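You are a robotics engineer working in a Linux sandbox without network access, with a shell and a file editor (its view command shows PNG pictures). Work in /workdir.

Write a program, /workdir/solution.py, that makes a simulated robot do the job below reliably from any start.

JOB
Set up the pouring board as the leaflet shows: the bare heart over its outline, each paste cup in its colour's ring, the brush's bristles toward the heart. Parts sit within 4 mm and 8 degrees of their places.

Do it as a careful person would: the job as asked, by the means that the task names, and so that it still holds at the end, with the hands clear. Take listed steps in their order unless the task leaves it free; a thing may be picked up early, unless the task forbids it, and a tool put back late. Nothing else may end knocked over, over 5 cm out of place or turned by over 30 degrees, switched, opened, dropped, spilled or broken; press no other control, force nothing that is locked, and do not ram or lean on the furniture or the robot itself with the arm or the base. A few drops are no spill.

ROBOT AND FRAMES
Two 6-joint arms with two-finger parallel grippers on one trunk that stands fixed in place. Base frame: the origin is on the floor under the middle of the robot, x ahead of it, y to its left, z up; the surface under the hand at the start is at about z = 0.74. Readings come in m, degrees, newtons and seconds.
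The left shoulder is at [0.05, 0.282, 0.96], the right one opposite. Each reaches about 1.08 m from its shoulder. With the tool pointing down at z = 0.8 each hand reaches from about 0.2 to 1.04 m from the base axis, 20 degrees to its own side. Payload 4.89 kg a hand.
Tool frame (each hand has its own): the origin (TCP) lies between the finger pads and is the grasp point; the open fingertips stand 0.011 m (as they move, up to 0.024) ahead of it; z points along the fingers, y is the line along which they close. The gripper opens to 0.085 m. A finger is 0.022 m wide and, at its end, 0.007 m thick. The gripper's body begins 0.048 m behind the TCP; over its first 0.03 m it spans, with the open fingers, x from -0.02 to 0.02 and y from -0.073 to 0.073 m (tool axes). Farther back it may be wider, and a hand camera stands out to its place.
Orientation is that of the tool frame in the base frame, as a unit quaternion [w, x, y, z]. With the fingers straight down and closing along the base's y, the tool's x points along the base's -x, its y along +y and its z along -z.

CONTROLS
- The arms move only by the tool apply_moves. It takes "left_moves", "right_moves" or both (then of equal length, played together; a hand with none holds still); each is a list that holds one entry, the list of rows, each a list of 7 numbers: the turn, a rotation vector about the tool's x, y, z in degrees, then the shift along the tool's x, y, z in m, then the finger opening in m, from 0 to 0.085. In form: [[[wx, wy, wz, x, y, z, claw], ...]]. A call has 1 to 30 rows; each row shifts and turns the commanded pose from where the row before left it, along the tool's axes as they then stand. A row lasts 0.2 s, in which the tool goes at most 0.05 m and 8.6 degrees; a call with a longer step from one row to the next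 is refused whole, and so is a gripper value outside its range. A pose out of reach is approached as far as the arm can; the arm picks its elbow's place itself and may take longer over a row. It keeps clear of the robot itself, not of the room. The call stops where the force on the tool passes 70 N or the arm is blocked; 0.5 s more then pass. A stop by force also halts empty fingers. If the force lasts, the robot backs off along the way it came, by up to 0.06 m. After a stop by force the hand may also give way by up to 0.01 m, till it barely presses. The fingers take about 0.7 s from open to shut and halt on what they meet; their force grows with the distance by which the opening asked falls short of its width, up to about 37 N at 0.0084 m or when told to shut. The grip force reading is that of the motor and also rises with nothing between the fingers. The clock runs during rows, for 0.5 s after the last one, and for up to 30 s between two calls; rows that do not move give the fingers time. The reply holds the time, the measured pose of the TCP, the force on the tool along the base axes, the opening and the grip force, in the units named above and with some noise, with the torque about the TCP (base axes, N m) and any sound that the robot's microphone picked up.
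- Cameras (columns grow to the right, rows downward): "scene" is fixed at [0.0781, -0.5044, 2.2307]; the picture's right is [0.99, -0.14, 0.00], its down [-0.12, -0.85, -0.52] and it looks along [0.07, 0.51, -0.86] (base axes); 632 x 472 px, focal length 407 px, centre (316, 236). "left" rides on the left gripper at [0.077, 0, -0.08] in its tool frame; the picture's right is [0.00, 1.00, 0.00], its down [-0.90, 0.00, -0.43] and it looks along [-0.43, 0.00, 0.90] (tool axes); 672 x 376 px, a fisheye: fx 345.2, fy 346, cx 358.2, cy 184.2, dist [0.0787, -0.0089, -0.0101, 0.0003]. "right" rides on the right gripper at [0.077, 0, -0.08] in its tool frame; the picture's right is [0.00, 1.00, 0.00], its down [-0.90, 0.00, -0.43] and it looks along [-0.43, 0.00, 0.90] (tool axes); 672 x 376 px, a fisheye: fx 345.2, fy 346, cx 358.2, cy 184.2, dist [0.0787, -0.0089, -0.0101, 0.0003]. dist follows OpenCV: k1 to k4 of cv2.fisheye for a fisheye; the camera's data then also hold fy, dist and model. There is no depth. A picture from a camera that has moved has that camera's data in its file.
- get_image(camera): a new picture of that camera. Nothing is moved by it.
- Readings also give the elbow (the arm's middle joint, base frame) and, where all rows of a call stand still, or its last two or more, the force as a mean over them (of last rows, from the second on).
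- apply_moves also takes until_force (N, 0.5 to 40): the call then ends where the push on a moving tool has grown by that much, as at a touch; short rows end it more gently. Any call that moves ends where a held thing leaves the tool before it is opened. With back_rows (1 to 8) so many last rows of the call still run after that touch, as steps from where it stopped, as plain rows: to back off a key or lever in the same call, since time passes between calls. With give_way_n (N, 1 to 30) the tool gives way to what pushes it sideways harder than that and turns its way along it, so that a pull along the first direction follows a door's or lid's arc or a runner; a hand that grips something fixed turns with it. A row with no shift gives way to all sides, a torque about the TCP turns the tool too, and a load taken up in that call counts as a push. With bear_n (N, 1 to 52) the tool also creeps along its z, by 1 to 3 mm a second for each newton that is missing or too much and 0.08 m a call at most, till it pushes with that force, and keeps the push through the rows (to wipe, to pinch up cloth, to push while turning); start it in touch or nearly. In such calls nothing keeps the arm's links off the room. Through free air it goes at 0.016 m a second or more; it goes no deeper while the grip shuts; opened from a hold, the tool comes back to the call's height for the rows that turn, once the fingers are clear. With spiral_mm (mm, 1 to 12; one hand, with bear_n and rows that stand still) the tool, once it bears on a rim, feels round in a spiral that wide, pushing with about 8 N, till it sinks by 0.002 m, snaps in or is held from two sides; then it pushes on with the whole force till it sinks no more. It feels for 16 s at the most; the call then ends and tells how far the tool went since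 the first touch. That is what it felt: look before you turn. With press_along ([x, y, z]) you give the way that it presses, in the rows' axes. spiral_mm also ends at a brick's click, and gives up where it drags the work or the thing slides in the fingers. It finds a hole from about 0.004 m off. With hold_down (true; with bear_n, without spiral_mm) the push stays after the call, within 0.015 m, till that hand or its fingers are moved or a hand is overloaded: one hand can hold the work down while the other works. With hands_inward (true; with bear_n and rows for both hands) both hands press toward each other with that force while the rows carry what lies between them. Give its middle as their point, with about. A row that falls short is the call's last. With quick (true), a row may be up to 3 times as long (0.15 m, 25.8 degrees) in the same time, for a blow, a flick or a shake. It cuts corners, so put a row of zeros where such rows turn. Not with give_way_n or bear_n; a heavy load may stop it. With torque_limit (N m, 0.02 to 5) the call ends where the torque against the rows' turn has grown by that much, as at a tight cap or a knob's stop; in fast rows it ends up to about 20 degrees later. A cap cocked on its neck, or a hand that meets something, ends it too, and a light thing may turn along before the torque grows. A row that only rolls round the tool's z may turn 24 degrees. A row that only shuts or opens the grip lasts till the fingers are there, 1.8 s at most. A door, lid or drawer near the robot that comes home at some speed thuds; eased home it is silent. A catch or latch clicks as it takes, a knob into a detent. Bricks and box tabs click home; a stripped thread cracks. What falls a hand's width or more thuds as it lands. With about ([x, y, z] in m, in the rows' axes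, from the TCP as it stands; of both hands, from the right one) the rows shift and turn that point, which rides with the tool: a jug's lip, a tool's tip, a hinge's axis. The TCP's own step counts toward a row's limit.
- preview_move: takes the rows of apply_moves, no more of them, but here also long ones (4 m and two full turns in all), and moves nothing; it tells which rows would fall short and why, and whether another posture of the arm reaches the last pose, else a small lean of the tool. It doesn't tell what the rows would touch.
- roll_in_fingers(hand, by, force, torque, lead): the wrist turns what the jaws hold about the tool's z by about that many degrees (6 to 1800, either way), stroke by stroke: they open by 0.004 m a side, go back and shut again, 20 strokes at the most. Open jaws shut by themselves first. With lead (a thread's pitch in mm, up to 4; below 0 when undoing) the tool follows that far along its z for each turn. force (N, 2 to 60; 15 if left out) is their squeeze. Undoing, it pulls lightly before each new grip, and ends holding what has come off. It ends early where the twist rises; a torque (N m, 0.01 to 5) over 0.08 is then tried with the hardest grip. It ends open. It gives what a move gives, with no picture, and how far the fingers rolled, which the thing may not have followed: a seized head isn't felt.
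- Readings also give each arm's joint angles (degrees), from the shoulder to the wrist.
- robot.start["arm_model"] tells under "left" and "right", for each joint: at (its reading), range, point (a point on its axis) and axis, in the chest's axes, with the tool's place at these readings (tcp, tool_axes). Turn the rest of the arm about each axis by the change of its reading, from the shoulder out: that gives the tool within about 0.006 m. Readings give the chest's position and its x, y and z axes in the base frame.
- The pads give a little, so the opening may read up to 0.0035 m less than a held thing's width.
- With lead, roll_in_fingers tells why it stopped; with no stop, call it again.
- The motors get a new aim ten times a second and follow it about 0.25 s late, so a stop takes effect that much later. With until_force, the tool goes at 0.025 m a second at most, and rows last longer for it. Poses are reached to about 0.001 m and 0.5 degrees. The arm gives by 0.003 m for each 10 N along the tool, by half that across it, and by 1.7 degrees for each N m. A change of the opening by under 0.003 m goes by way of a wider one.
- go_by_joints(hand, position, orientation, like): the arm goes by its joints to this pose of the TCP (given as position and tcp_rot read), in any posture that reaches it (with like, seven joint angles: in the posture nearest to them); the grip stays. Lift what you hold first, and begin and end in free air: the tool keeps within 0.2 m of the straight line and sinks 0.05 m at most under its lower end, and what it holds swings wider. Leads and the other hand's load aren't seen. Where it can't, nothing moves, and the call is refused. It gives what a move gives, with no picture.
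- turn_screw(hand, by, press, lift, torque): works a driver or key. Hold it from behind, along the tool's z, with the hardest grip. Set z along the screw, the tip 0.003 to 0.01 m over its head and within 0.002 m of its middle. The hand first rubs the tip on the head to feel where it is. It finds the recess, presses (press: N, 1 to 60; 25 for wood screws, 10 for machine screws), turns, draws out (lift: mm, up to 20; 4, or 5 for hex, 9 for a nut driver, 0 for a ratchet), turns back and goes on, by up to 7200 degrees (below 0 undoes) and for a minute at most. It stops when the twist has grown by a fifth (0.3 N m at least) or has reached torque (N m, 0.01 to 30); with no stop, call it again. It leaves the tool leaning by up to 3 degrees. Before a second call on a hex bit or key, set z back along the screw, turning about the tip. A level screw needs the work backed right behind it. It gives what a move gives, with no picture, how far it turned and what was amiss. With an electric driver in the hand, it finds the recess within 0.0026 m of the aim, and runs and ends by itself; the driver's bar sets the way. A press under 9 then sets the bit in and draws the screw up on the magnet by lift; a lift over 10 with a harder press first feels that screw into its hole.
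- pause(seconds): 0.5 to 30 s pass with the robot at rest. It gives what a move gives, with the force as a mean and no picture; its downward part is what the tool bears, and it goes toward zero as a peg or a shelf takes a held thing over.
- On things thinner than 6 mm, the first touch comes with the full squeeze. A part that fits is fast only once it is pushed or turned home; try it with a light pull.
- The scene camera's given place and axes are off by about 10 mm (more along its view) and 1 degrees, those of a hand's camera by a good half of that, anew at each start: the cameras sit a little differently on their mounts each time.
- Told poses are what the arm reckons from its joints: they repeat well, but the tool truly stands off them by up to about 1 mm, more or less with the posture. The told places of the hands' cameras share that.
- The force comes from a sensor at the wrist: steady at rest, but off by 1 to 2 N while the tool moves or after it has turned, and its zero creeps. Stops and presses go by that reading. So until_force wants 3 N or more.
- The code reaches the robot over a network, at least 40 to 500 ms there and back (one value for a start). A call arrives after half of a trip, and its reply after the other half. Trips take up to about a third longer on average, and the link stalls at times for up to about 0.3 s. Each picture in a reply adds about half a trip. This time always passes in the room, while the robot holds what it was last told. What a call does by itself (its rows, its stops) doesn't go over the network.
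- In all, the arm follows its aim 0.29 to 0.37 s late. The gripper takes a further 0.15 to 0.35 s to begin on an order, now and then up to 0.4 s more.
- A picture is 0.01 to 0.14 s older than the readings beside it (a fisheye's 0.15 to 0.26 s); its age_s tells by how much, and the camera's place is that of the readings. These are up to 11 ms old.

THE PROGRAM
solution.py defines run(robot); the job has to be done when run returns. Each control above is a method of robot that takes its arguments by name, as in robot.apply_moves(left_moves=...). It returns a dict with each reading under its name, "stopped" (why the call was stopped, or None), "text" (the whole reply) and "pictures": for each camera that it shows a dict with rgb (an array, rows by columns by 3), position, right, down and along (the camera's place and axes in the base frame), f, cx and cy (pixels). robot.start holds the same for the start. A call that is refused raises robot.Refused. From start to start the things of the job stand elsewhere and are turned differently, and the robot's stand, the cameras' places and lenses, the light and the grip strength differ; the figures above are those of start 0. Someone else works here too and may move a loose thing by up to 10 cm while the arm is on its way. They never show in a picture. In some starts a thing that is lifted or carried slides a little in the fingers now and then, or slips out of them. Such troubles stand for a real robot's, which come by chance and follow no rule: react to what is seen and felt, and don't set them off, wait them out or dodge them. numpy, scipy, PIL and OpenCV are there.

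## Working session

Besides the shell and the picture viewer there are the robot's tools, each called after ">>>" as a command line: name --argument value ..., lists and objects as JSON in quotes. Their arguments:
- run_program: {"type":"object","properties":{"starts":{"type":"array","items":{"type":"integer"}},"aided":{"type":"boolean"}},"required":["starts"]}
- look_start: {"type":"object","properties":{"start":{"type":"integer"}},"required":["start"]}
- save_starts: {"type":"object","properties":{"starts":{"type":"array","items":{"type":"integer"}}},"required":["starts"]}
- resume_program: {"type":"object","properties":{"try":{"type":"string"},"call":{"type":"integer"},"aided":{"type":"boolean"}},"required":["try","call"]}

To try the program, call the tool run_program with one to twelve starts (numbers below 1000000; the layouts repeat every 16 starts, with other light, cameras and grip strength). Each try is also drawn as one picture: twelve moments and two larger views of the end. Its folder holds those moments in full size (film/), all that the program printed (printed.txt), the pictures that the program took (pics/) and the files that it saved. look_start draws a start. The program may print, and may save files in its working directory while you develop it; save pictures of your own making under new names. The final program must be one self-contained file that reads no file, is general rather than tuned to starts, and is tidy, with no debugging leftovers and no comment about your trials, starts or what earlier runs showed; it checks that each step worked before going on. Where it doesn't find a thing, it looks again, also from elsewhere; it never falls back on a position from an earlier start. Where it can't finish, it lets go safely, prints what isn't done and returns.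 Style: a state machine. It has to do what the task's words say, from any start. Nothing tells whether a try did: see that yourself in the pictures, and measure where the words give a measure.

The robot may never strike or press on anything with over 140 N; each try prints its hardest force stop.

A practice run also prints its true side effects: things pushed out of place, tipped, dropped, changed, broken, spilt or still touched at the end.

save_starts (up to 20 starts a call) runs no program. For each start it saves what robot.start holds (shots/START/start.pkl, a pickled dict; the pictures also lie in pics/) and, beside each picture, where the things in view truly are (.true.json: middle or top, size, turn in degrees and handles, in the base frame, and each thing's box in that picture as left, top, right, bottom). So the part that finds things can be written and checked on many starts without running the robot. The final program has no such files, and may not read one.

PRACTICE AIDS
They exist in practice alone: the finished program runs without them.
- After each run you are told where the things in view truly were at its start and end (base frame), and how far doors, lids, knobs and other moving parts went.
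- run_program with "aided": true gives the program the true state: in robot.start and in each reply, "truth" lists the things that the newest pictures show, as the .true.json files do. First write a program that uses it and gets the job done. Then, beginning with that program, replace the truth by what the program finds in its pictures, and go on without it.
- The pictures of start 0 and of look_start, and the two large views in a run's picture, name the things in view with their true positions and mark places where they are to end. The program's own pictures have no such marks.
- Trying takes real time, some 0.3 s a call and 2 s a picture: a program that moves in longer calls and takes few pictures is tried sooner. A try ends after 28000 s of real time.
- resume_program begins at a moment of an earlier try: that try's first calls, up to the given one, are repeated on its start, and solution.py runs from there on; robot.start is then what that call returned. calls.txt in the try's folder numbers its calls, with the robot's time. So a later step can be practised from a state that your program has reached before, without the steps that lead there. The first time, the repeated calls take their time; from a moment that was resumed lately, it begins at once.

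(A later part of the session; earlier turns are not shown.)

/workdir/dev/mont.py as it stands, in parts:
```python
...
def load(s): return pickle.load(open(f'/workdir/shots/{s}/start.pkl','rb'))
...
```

View /workdir/v/a.png

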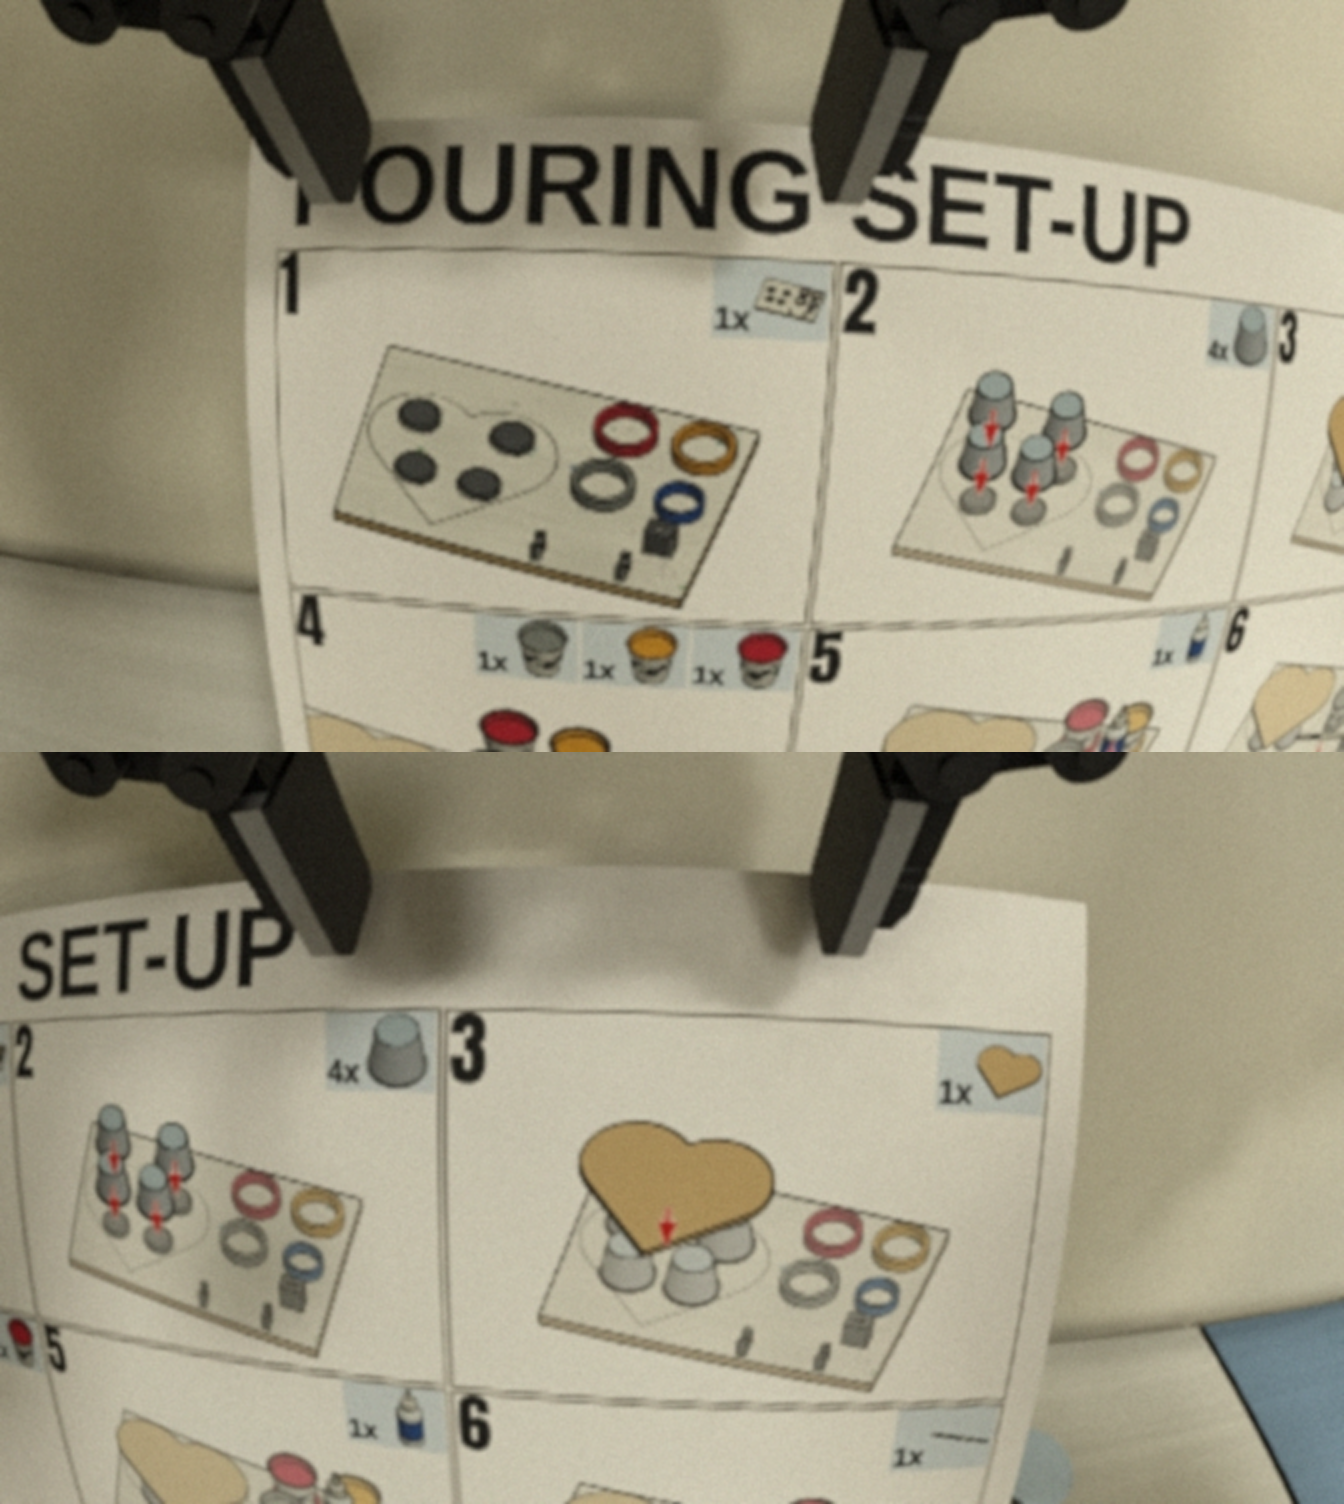

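View /workdir/v/c.png

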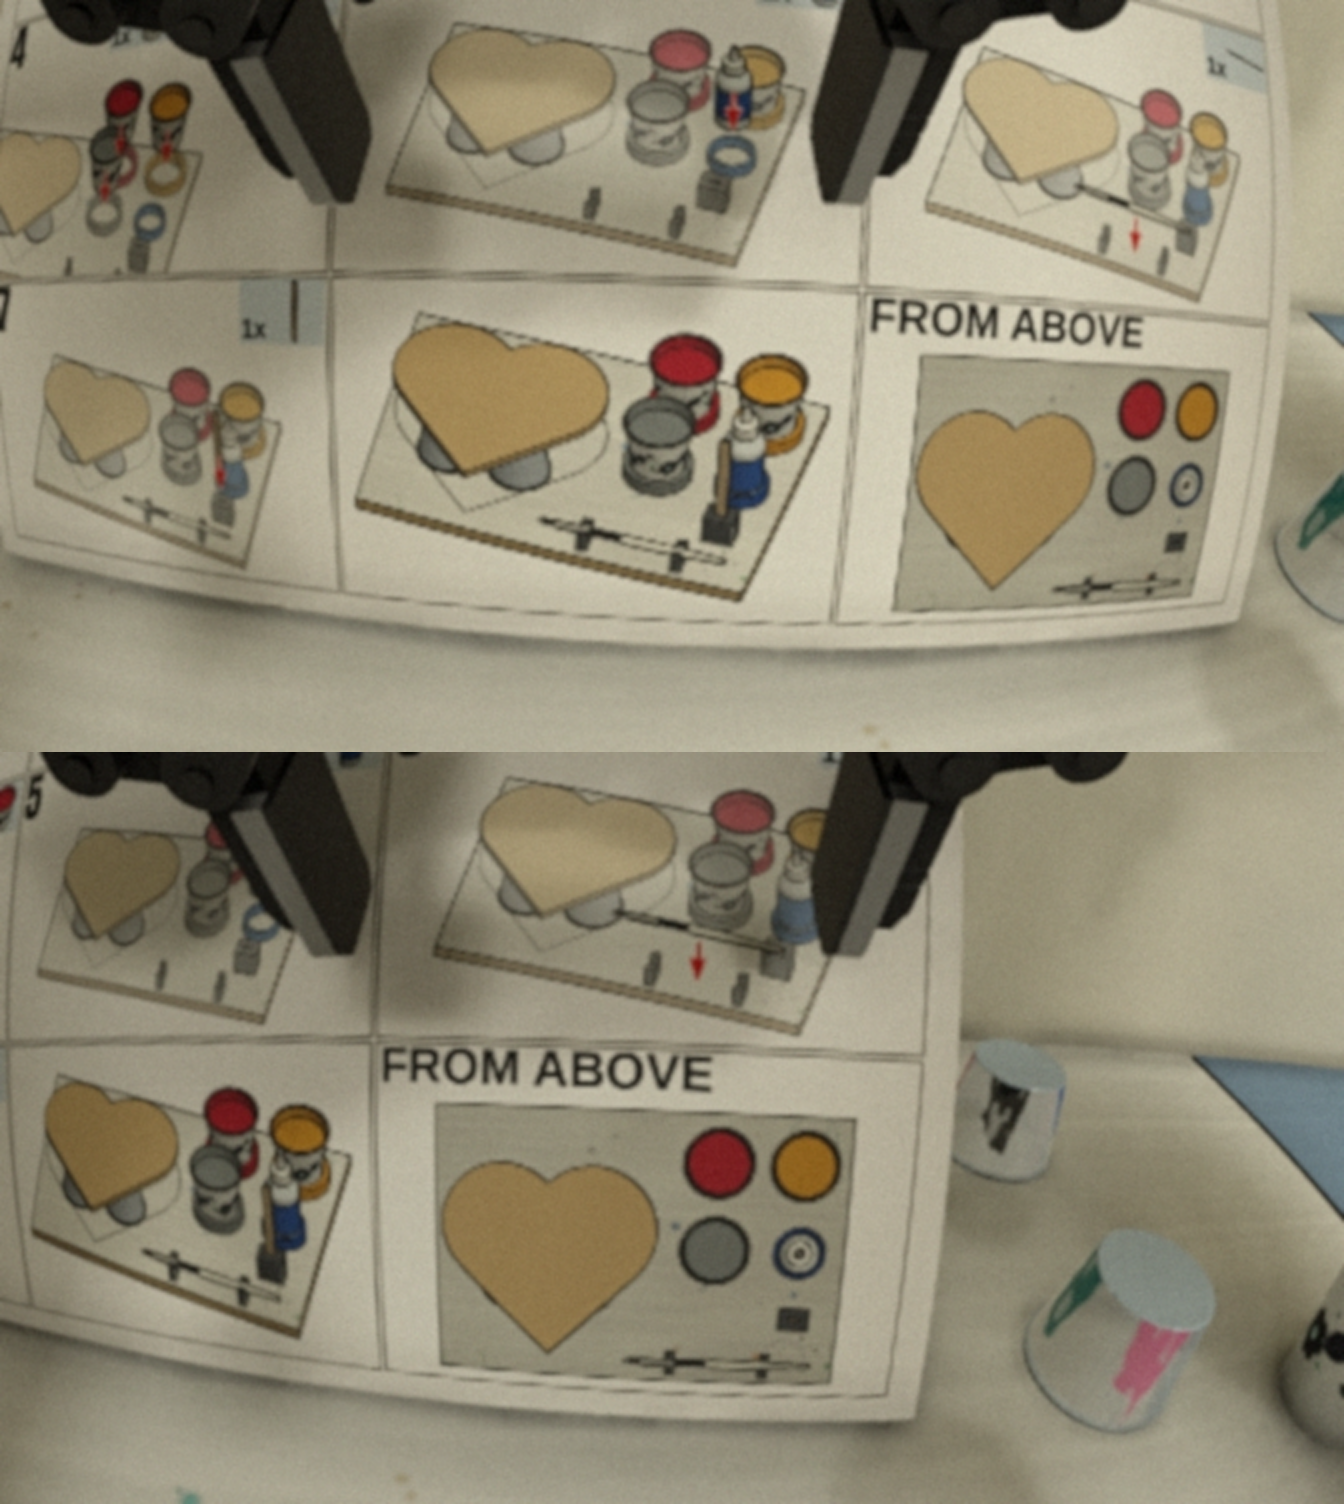

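```bash
cd /workdir; cat > dev/explore_base.py <<'E'
import numpy as np, pickle, time, os, sys
from scipy.spatial.transform import Rotation as Rot
DOWN=np.diag([-1.,1,-1])
def q2R(q): return Rot.from_quat([q[1],q[2],q[3],q[0]]).as_matrix()
def rv(v): return Rot.from_rotvec(np.radians(v)).as_matrix()
OUT=[]
class H:
    def __init__(s,robot,n):
        s.r=robot;s.n=n;s.last=robot.start;s.gap=0.085
    def pose(s): return np.array(s.last[s.n+'_position']),q2R(s.last[s.n+'_tcp_rot'])
    def go(s,p,R,**k):
        p0,R0=s.pose();p=np.array(p)
        w=Rot.from_matrix(R0.T@R).as_rotvec()
        n=max(1,int(np.ceil(max(np.linalg.norm(p-p0)/0.045,np.degrees(np.linalg.norm(w))/8))))
        rows=[];Rc=R0
        for i in range(n):
            rows.append([*np.degrees(w/n),*(Rc.T@(p-p0)/n),s.gap]);Rc=Rc@Rot.from_rotvec(w/n).as_matrix()
        rows+=[[0]*6+[s.gap]]*2
        rows=[[float(x) for x in r] for r in rows]
        s.last=s.r.apply_moves(**{s.n+'_moves':[rows]},**k)
        p1,R1=s.pose()
        print('go',n,p,p1-p,np.degrees(Rot.from_matrix(R1.T@R).as_rotvec()),s.last['stopped'],s.last[s.n+'_joint angles'],s.last[s.n+'_wrist_force'])
    def shot(s,tag=''):
        r=s.r.get_image(camera=s.n);OUT.append(dict(tag=tag,side=s.n,read=dict(s.last),pic=r['pictures'][s.n],truth=r.get('truth')))
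    def view(s,target,dist,yaw,pitch,tag=''):
        """camera axis passes through target; pitch = lean of the camera axis from straight down"""
        R=rv([0,0,yaw])@rv([0,25.5-pitch,0])@DOWN
        a=R@np.array([-0.43,0,0.903]);cam=np.array(target)-a*dist
        s.go(cam-R@np.array([0.077,0,-0.08]),R);s.shot(tag)
def save(): pickle.dump(OUT,open('shots.pkl','wb'))
np.set_printoptions(precision=4,suppress=True)
E
cat dev/explore_base.py - > solution.py <<'E'
def run(robot):
    L=H(robot,'left');Rr=H(robot,'right')
    b=np.array([0.719,0.214,0.75])
    for yaw,pitch,d in [(0,0,0.27),(0,25,0.27),(60,10,0.27),(-60,10,0.27),(-120,10,0.27),(0,45,0.27)]:
        L.view(b,d,yaw,pitch,'board')
    hc=b+[0,0.075,0]
    L.view(hc,0.19,0,0,'outline')
    L.view(b+[0.05,-0.1,0],0.19,0,10,'rings')
    L.view(b+[0.05,-0.1,0],0.2,0,45,'rings')
    L.view(b+[-0.05,-0.13,0.02],0.16,0,0,'block')
    L.view(b+[-0.05,-0.13,0.02],0.17,0,45,'block')
    L.view(b+[-0.08,-0.1,0.02],0.18,-80,45,'rests')
    L.go([0.62,0.4,1.0],DOWN)
    h=np.array([0.519,0.439,0.77])
    L.view(h,0.24,0,0,'holder')
    L.view(h,0.24,0,40,'holder')
    L.view(h,0.24,-80,40,'holder')
    L.view(h+[0.013,-0.065,0.03],0.2,0,20,'stick')
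    L.go([0.62,0.45,1.0],DOWN)
    h=np.array([0.797,0.527,0.779])
    L.view(h,0.2,0,0,'heart')
    L.view(h,0.22,-50,20,'heart')
    L.view(h,0.22,0,55,'heart')
    L.view([0.75,0.7,0.74],0.3,0,20,'puzzle')
    L.go([0.6,0.4,1.02],DOWN)
    Rr.view([0.539,-0.048,0.78],0.18,0,0,'gold')
    Rr.view([0.539,-0.048,0.78],0.2,0,50,'gold')
    Rr.view([0.676,-0.031,0.77],0.17,0,0,'riser')
    Rr.view([0.676,-0.031,0.77],0.18,0,55,'riser')
    Rr.view([0.788,-0.104,0.79],0.2,0,55,'dropper')
    Rr.view([0.788,-0.104,0.79],0.22,0,25,'dropper')
    Rr.go([0.62,-0.15,1.02],DOWN)
    for yaw,pitch,d in [(0,10,0.3),(60,10,0.3),(90,30,0.3)]:
        Rr.view(b+[-0.05,-0.08,0],d,yaw,pitch,'board')
    save()
E
```

```text
(no output)
```

>>> run_program --starts '[2]' --aided true

```text
start 2: the program ran to its end; ended at 94 s after 62 calls; force stops 0; side effects: none; picture: runs/004_start2/film.png
truly, at the start (base frame, m): pouring board middle [0.719, 0.214, 0.761], turned -88.0 degrees; small riser cup middle [0.553, 0.234, 0.76], turned 100.0 degrees; small riser cup middle [0.543, 0.142, 0.76], turned 24.0 degrees; small riser cup middle [0.676, -0.031, 0.76], turned 175.0 degrees; small riser cup middle [0.616, -0.164, 0.76], turned -24.0 degrees; bare plywood heart middle [0.797, 0.527, 0.775], turned -109.0 degrees; red paste cup middle [0.463, -0.165, 0.768], turned 127.0 degrees; gold paste cup middle [0.539, -0.048, 0.768], turned 15.0 degrees; silver paste cup middle [0.957, -0.149, 0.768], turned -123.0 degrees; alcohol dropper middle [0.788, -0.104, 0.789], turned 177.0 degrees; dabbing brush middle [0.509, 0.46, 0.768], turned -95.0 degrees; upright stir stick middle [0.532, 0.374, 0.809], turned -95.0 degrees; brush holder middle [0.519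, 0.439, 0.76], turned -95.0 degrees; purple heart paperweight middle [0.623, -0.355, 0.748], turned -80.0 degrees; board rest middle [0.801, 0.525, 0.756], turned -117.0 degrees; pendant box middle [0.745, -0.355, 0.748], turned -97.0 degrees
truly, at the end (base frame, m): pouring board middle [0.719, 0.214, 0.761], turned -88.0 degrees; small riser cup middle [0.553, 0.234, 0.76], turned 100.0 degrees; small riser cup middle [0.543, 0.142, 0.76], turned 24.0 degrees; small riser cup middle [0.676, -0.031, 0.76], turned 175.0 degrees; small riser cup middle [0.616, -0.164, 0.76], turned -24.0 degrees; bare plywood heart middle [0.797, 0.527, 0.775], turned -109.0 degrees; red paste cup middle [0.463, -0.165, 0.768], turned 127.0 degrees; gold paste cup middle [0.539, -0.048, 0.768], turned 15.0 degrees; silver paste cup middle [0.957, -0.149, 0.768], turned -123.0 degrees; alcohol dropper middle [0.788, -0.104, 0.789], turned 177.0 degrees; dabbing brush middle [0.509, 0.46, 0.768], turned -95.0 degrees; upright stir stick middle [0.532, 0.374, 0.809], turned -95.0 degrees; brush holder middle [0.519, 0.439, 0.76], turned -95.0 degrees; board rest middle [0.801, 0.525, 0.756], turned -117.0 degrees; pouring leaflet middle [1.0, 0.187, 0.873], turned -90.0 degrees; puzzle piece middle [0.671, 0.723, 0.752], turned 10.0 degrees
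truly, parts that move: pink mailer left inner wall turns from 90 (shut) to 0 (open) degrees: -0 at the start, -0 to -0 on the way, -0 at the end
 -114.9] [-0.2, -3.0, -0.8]
go 11 [0.5327 0.374  0.901 ] [0.     0.0006 0.0002] [ 0.0055  0.2272 -0.1145] None [-10.4, 8.3, 0.0, 117.5, 120.5, 91.0, -10.4] [-0.3, 0.1, -0.3]
go 4 [0.62 0.45 1.  ] [-0.0006  0.001   0.0004] [-0.3438  0.1146  0.1146] None [-17.1, 10.3, 0.0, 99.9, 110.2, 89.7, -17.0] [-0.3, 0.2, -0.3]
go 6 [0.8322 0.527  0.8737] [-0.0002  0.0001 -0.0001] [ 0.1983 -0.1542  0.1624] None [-15.6, 66.5, 0.0, 23.0, 64.7, 96.9, -14.0] [-0.5, -0.5, -0.1]
go 7 [0.793  0.5317 0.8988] [-0.0003 -0.0001  0.0001] [ 0.1464 -0.1359  0.1603] None [-17.3, 40.4, 0.0, 70.6, 109.0, 95.3, -67.0] [0.0, -2.1, -0.5]
go 8 [0.7233 0.527  0.8736] [0.0003 0.0003 0.0003] [-0.6125 -0.0654 -0.0758] None [-25.3, 27.4, 0.0, 112.2, 166.5, 77.3, -22.5] [0.1, 0.8, -0.2]
go 5 [0.7165 0.7    0.935 ] [-0.0009 -0.0002  0.0004] [ 0.4578 -0.0017  0.022 ] None [-32.8, 35.7, 0.0, 72.2, 103.5, 93.3, -32.7] [-0.3, -0.4, -0.2]
go 8 [0.6  0.4  1.02] [ 0.0007 -0.0002  0.0011] [0.     0.2292 0.3438] None [-12.2, 6.7, 0.0, 101.0, 107.9, 89.9, -12.0] [0.1, 0.2, -0.4]
go 6 [ 0.5742 -0.048   0.8547] [0.     0.0011 0.0001] [-0.0253 -0.0425  0.1118] None [20.4, 39.1, 0.0, 77.6, 92.5, 81.4, 18.4] [0.4, 1.4, 0.6]
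go 7 [ 0.4891 -0.048   0.8678] [ 0.0003 -0.0001 -0.    ] [0.0243 0.2097 0.112 ] None [32.9, 19.6, 0.0, 122.4, 163.1, 103.0, 30.3] [0.0, -1.0, -0.3]
go 7 [ 0.7112 -0.031   0.8347] [-0.0002 -0.0014 -0.0006] [ 0.3248 -0.0425 -0.3966] None [18.0, 58.9, 0.0, 43.8, 78.4, 82.1, 16.8] [0.7, 1.4, 0.3]
go 7 [ 0.635  -0.031   0.8416] [-0.0003 -0.0005 -0.0002] [0.14   0.0454 0.0816] None [27.5, 34.9, 0.0, 105.4, 167.0, 103.0, 24.3] [-0.3, -1.3, -0.4]
go 3 [ 0.7306 -0.104   0.8731] [0.0005 0.0006 0.0003] [-0.1341 -0.0654  0.3909] None [17.8, 35.8, 0.0, 97.4, 161.3, 98.8, 15.3] [-0.6, -1.0, -0.5]
go 4 [ 0.7714 -0.104   0.9088] [ 0.0003 -0.0001  0.0003] [ 0.001   0.0416 -0.2292] None [14.0, 43.8, 0.0, 63.3, 106.7, 89.9, 14.2] [-0.1, -0.2, 0.0]
go 5 [ 0.62 -0.15  1.02] [-0.0005 -0.0005  0.0001] [ 0.1146  0.     -0.2292] None [13.2, 17.5, 0.0, 87.7, 105.3, 89.9, 13.4] [0.5, 0.4, -0.3]
go 7 [0.6699 0.134  0.9479] [-0.0011  0.0007 -0.0005] [-0.129   0.0987  0.0981] None [30.7, 62.0, 0.0, 21.5, 70.1, 82.3, 29.6] [0.3, 0.5, -0.1]
go 8 [0.6695 0.1348 0.9479] [ 0.0002 -0.0005  0.0004] [0.1287 0.3161 0.081 ] None [34.8, 69.3, 0.0, 6.6, 62.0, 96.3, -24.6] [0.0, -0.6, 0.5]
go 5 [0.669  0.0672 0.9362] [-0.0004  0.0001  0.0001] [ 0.2428 -0.3687 -0.0095] None [27.6, 41.3, 0.0, 64.2, 107.2, 86.3, -62.3] [-0.9, -1.4, 0.0]
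```

```bash
cd /workdir; cat > dev/show.py <<'E'
import pickle,cv2,numpy as np,sys
def sheet(ims,cols=2,scale=1,path='/workdir/v/a.png',labels=None):
    out=[]
    for i,im in enumerate(ims):
        im=cv2.resize(np.ascontiguousarray(im),None,fx=scale,fy=scale,interpolation=cv2.INTER_CUBIC if scale>=1 else cv2.INTER_AREA)
        if im.ndim==2: im=cv2.cvtColor(im,cv2.COLOR_GRAY2BGR)
        if labels: cv2.putText(im,str(labels[i]),(4,16),0,0.55,(0,0,0),3);cv2.putText(im,str(labels[i]),(4,16),0,0.55,(0,255,255),1)
        out.append(im)
    h=max(i.shape[0] for i in out);w=max(i.shape[1] for i in out)
    out=[cv2.copyMakeBorder(i,0,h-i.shape[0],0,w-i.shape[1],0) for i in out]
    while len(out)%cols: out.append(np.zeros_like(out[0]))
    cv2.imwrite(path,np.vstack([np.hstack(out[i:i+cols]) for i in range(0,len(out),cols)]))
if __name__=='__main__':
    o=pickle.load(open(sys.argv[1],'rb'));idx=eval(sys.argv[2]);
    sheet([o[i]['pic']['rgb'][::-1,::-1,::-1] for i in idx],int(sys.argv[3]),float(sys.argv[4]),sys.argv[5],[f"{i} {o[i]['tag']}" for i in idx])
E
python3 dev/show.py runs/004_start2/shots.pkl "range(4,12)" 2 1 v/a.png; python3 dev/show.py runs/004_start2/shots.pkl "range(12,20)" 2 1 v/b.png;python3 dev/show.py runs/004_start2/shots.pkl "range(20,28)" 2 1 v/c.png
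```

```text
(no output)
```

View /workdir/v/a.png

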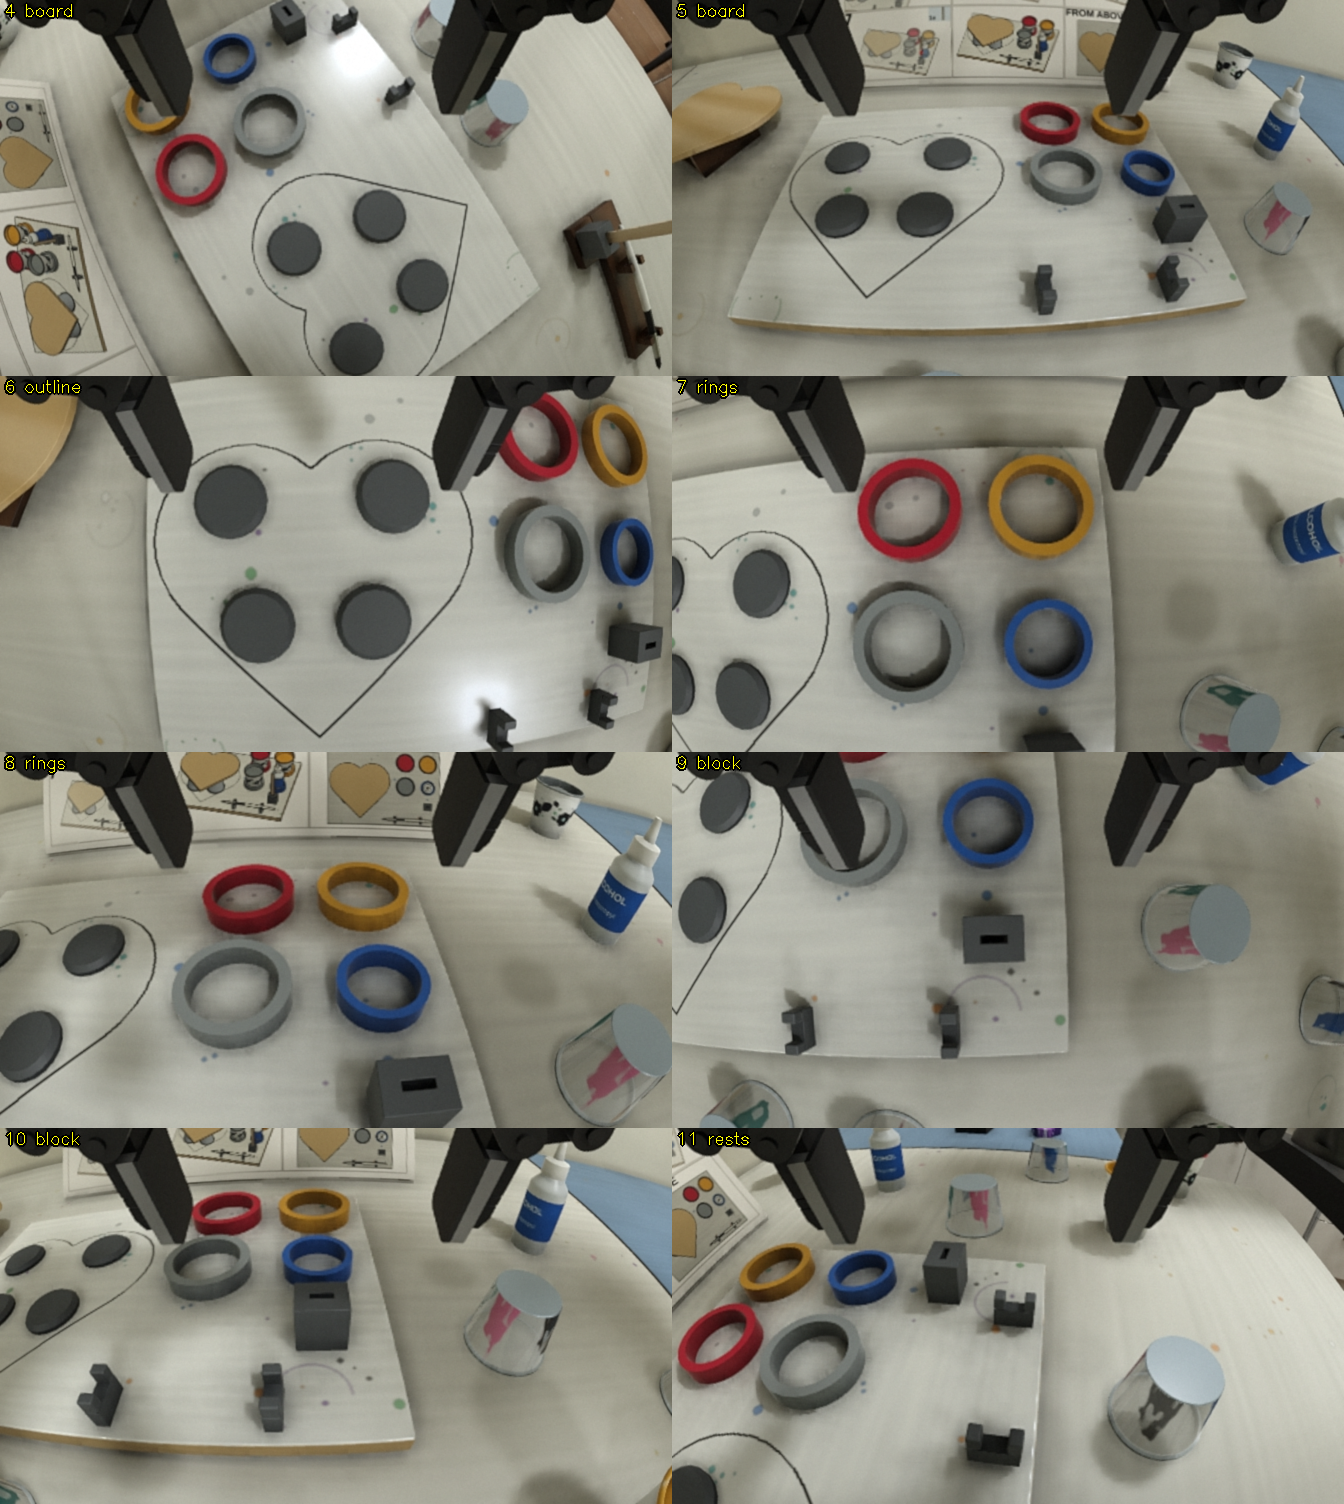

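View /workdir/v/b.png

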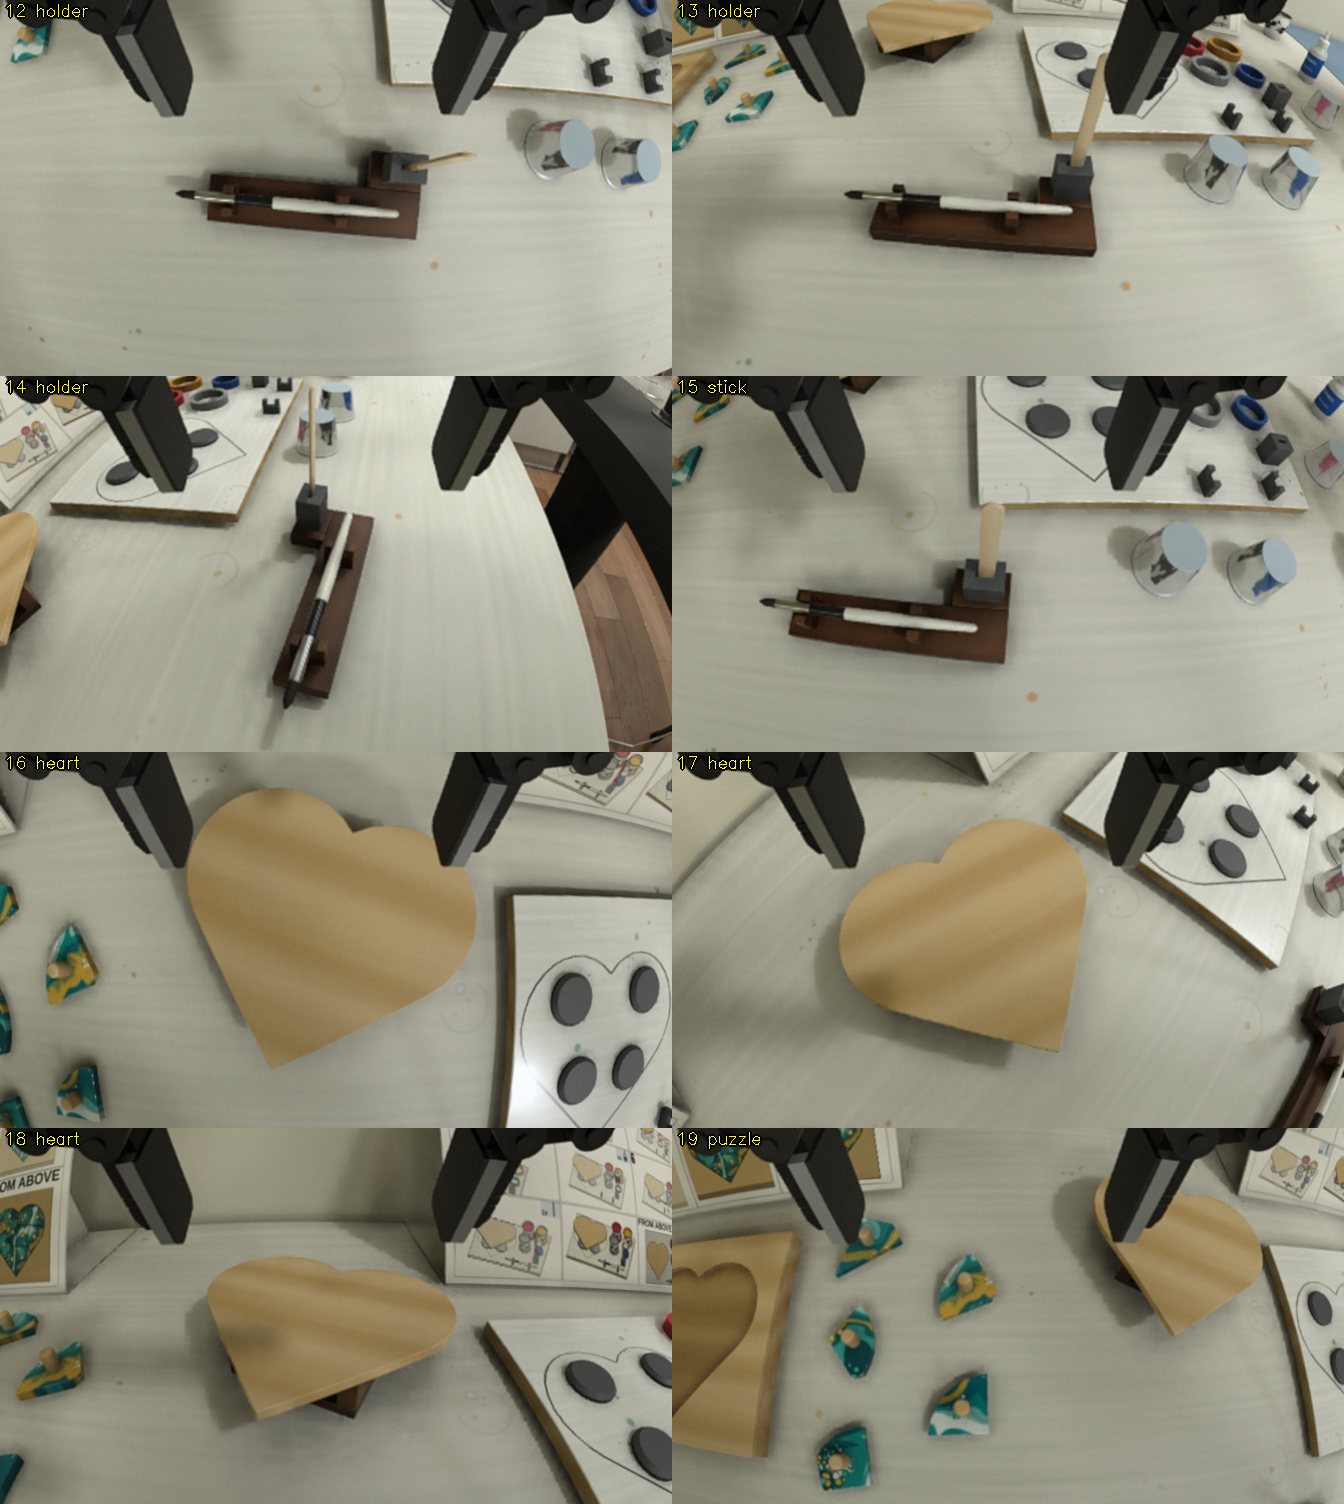

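View /workdir/v/c.png

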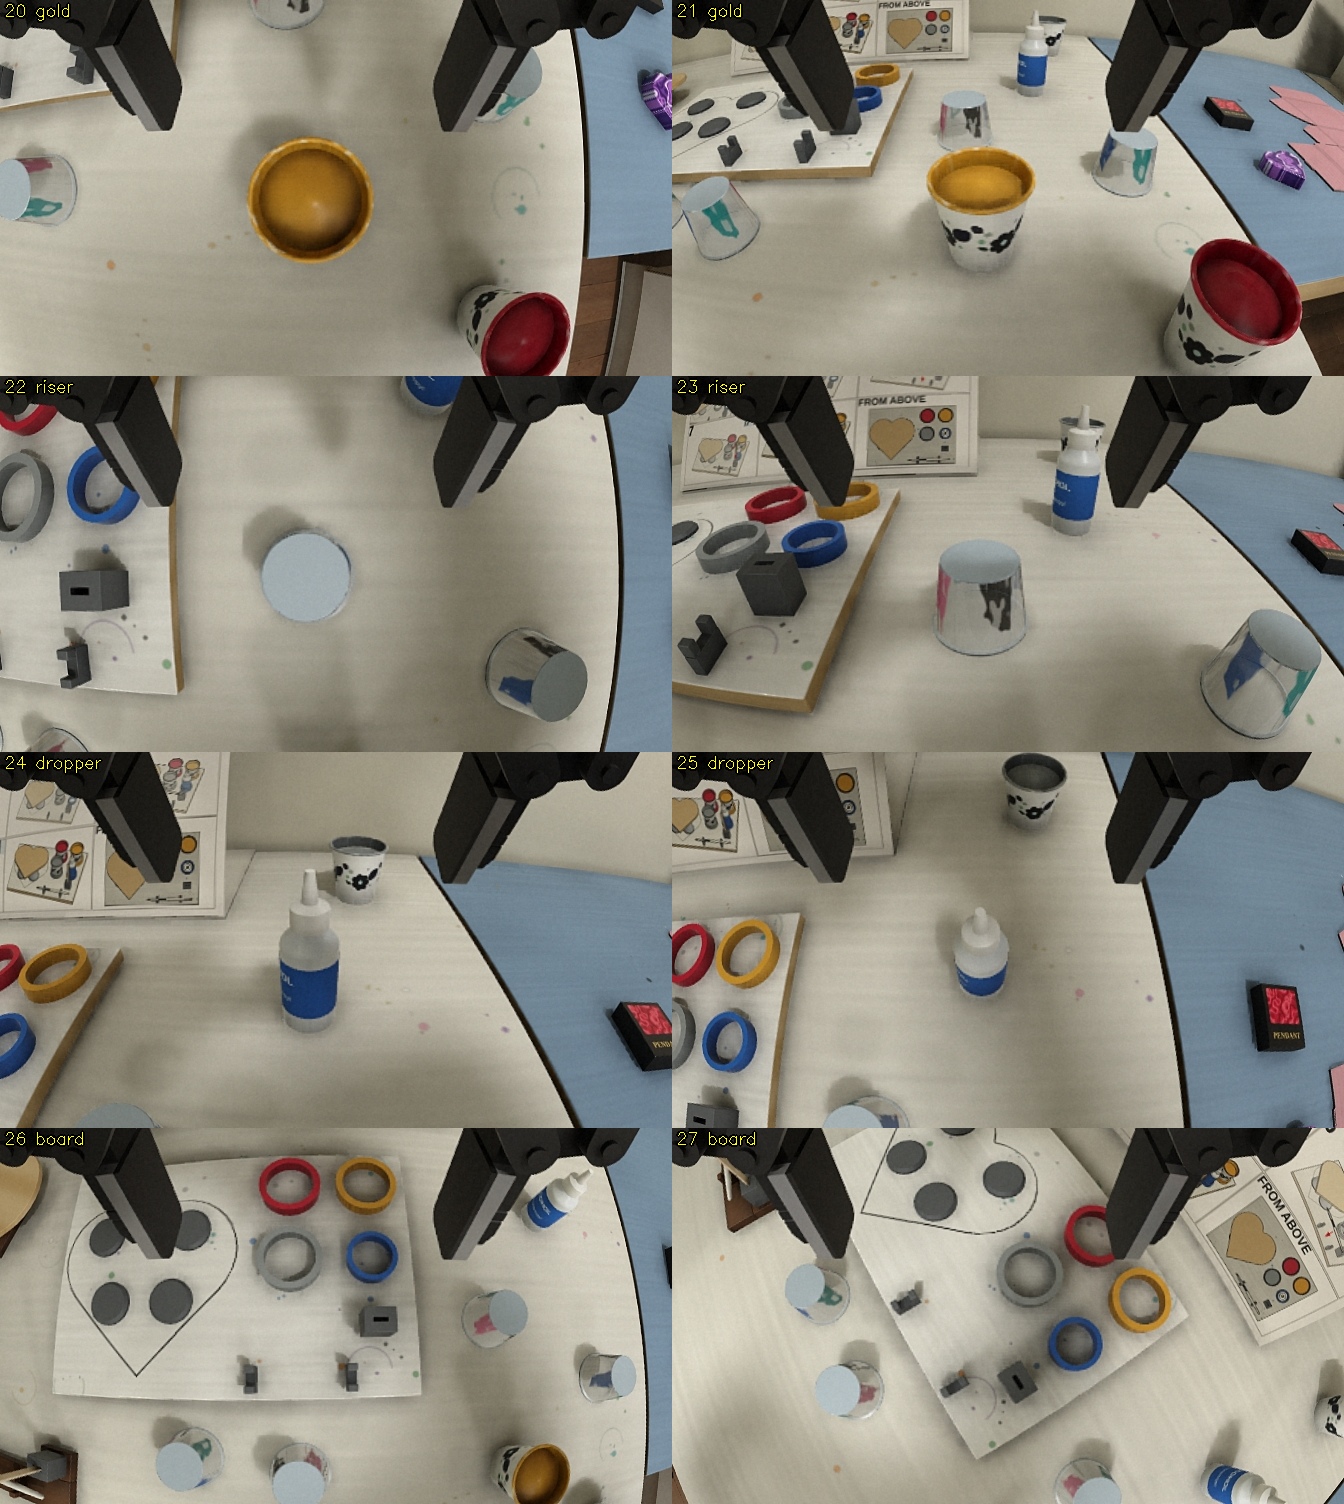

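```bash
cd /workdir; mkdir -p src; cat > dev/geo0.py <<'E'
import numpy as np,cv2,pickle
from scipy.spatial.transform import Rotation as Rot
from scipy.optimize import least_squares
from scipy.ndimage import map_coordinates
np.set_printoptions(precision=4,suppress=True,linewidth=160)
def Rz(a): c,s=np.cos(a),np.sin(a);return np.array([[c,-s,0],[s,c,0],[0,0,1]])
class V:
    def __init__(s,pic,side,mounts):
        s.rgb=pic['rgb'];s.side=side;s.m=mounts
        R=np.array([pic['right'],pic['down'],pic['along']]).T
        u,_,vt=np.linalg.svd(R);s.R0=u@vt;s.p0=np.array(pic['position'])
        s.f=np.array([pic['f'],pic['fy']]);s.c=np.array([pic['cx'],pic['cy']]);s.k=np.array(pic['dist'])
        s.img=cv2.GaussianBlur(s.rgb.astype(np.float32),(0,0),0.7)
    def pose(s):
        m=s.m[s.side];return s.p0+s.R0@m[:3],s.R0@Rot.from_rotvec(m[3:6]).as_matrix()
    def proj(s,P):
        p,R=s.pose();q=(np.asarray(P)-p)@R
        r=np.hypot(q[...,0],q[...,1])+1e-12;t=np.arctan2(r,q[...,2]);t2=t*t
        d=t*(1+t2*(s.k[0]+t2*(s.k[1]+t2*(s.k[2]+t2*s.k[3]))))
        m=s.m[s.side]
        sc=1+m[6] if len(m)>6 else 1
        return q[...,:2]*(d/r)[...,None]*s.f*sc+s.c
    def ray(s,uv):
        x=(np.asarray(uv,float)-s.c)/s.f;d=np.hypot(x[...,0],x[...,1])+1e-12;t=d.copy()
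        for _ in range(10):
            t2=t*t;t=d/(1+t2*(s.k[0]+t2*(s.k[1]+t2*(s.k[2]+t2*s.k[3]))))
        q=np.concatenate([x*(np.sin(t)/d)[...,None],np.cos(t)[...,None]],-1)
        return q@s.pose()[1].T
    def plane(s,uv,z):
        p=s.pose()[0];r=s.ray(uv);return p+r*((z-p[2])/r[...,2])[...,None]
    def rect(s,o,ex,ey,xr,yr,res):
        xs=np.arange(xr[0],xr[1],res);ys=np.arange(yr[1],yr[0],-res)
        P=np.array(o)+xs[None,:,None]*np.array(ex)+ys[:,None,None]*np.array(ey)
        uv=s.proj(P).astype(np.float32)
        return cv2.remap(s.rgb,uv[...,0],uv[...,1],cv2.INTER_CUBIC)
def grid(im,xr,yr,res,step=0.01):
    im=np.ascontiguousarray(im[:,:,::-1]);ov=im.copy()
    for x in np.arange(np.ceil(xr[0]/step),xr[1]/step):
        u=int(round((x*step-xr[0])/res));cv2.line(ov,(u,0),(u,im.shape[0]),(0,255,255) if x%5 else (0,0,255),1)
        if x%2==0: cv2.putText(im,f'{x*step*1000:.0f}',(u-10,12),0,0.4,(255,0,0),1)
    for y in np.arange(np.ceil(yr[0]/step),yr[1]/step):
        v=int(round((yr[1]-y*step)/res));cv2.line(ov,(0,v),(im.shape[1],v),(0,255,255) if y%5 else (0,0,255),1)
        if y%2==0: cv2.putText(im,f'{y*step*1000:.0f}',(0,v+4),0,0.4,(255,0,0),1)
    return cv2.addWeighted(im,0.8,ov,0.2,0)
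E
cat > dev/m1.py <<'E'
from geo0 import *
from show import sheet
o=pickle.load(open('../runs/004_start2/shots.pkl','rb'))
M={'left':np.zeros(6),'right':np.zeros(6)}
vs=[V(s['pic'],s['side'],M) for s in o]
B=np.array([0.719,0.214,0.75]);R=Rz(np.radians(-88))
xr=(-0.19,0.19);yr=(-0.13,0.13);res=0.0006
sheet([grid(vs[i].rect(B,R[:,0],R[:,1],xr,yr,res),xr,yr,res) for i in (0,1,2,4)],2)
E
cd dev; python3 m1.py
```

```text
(no output)
```

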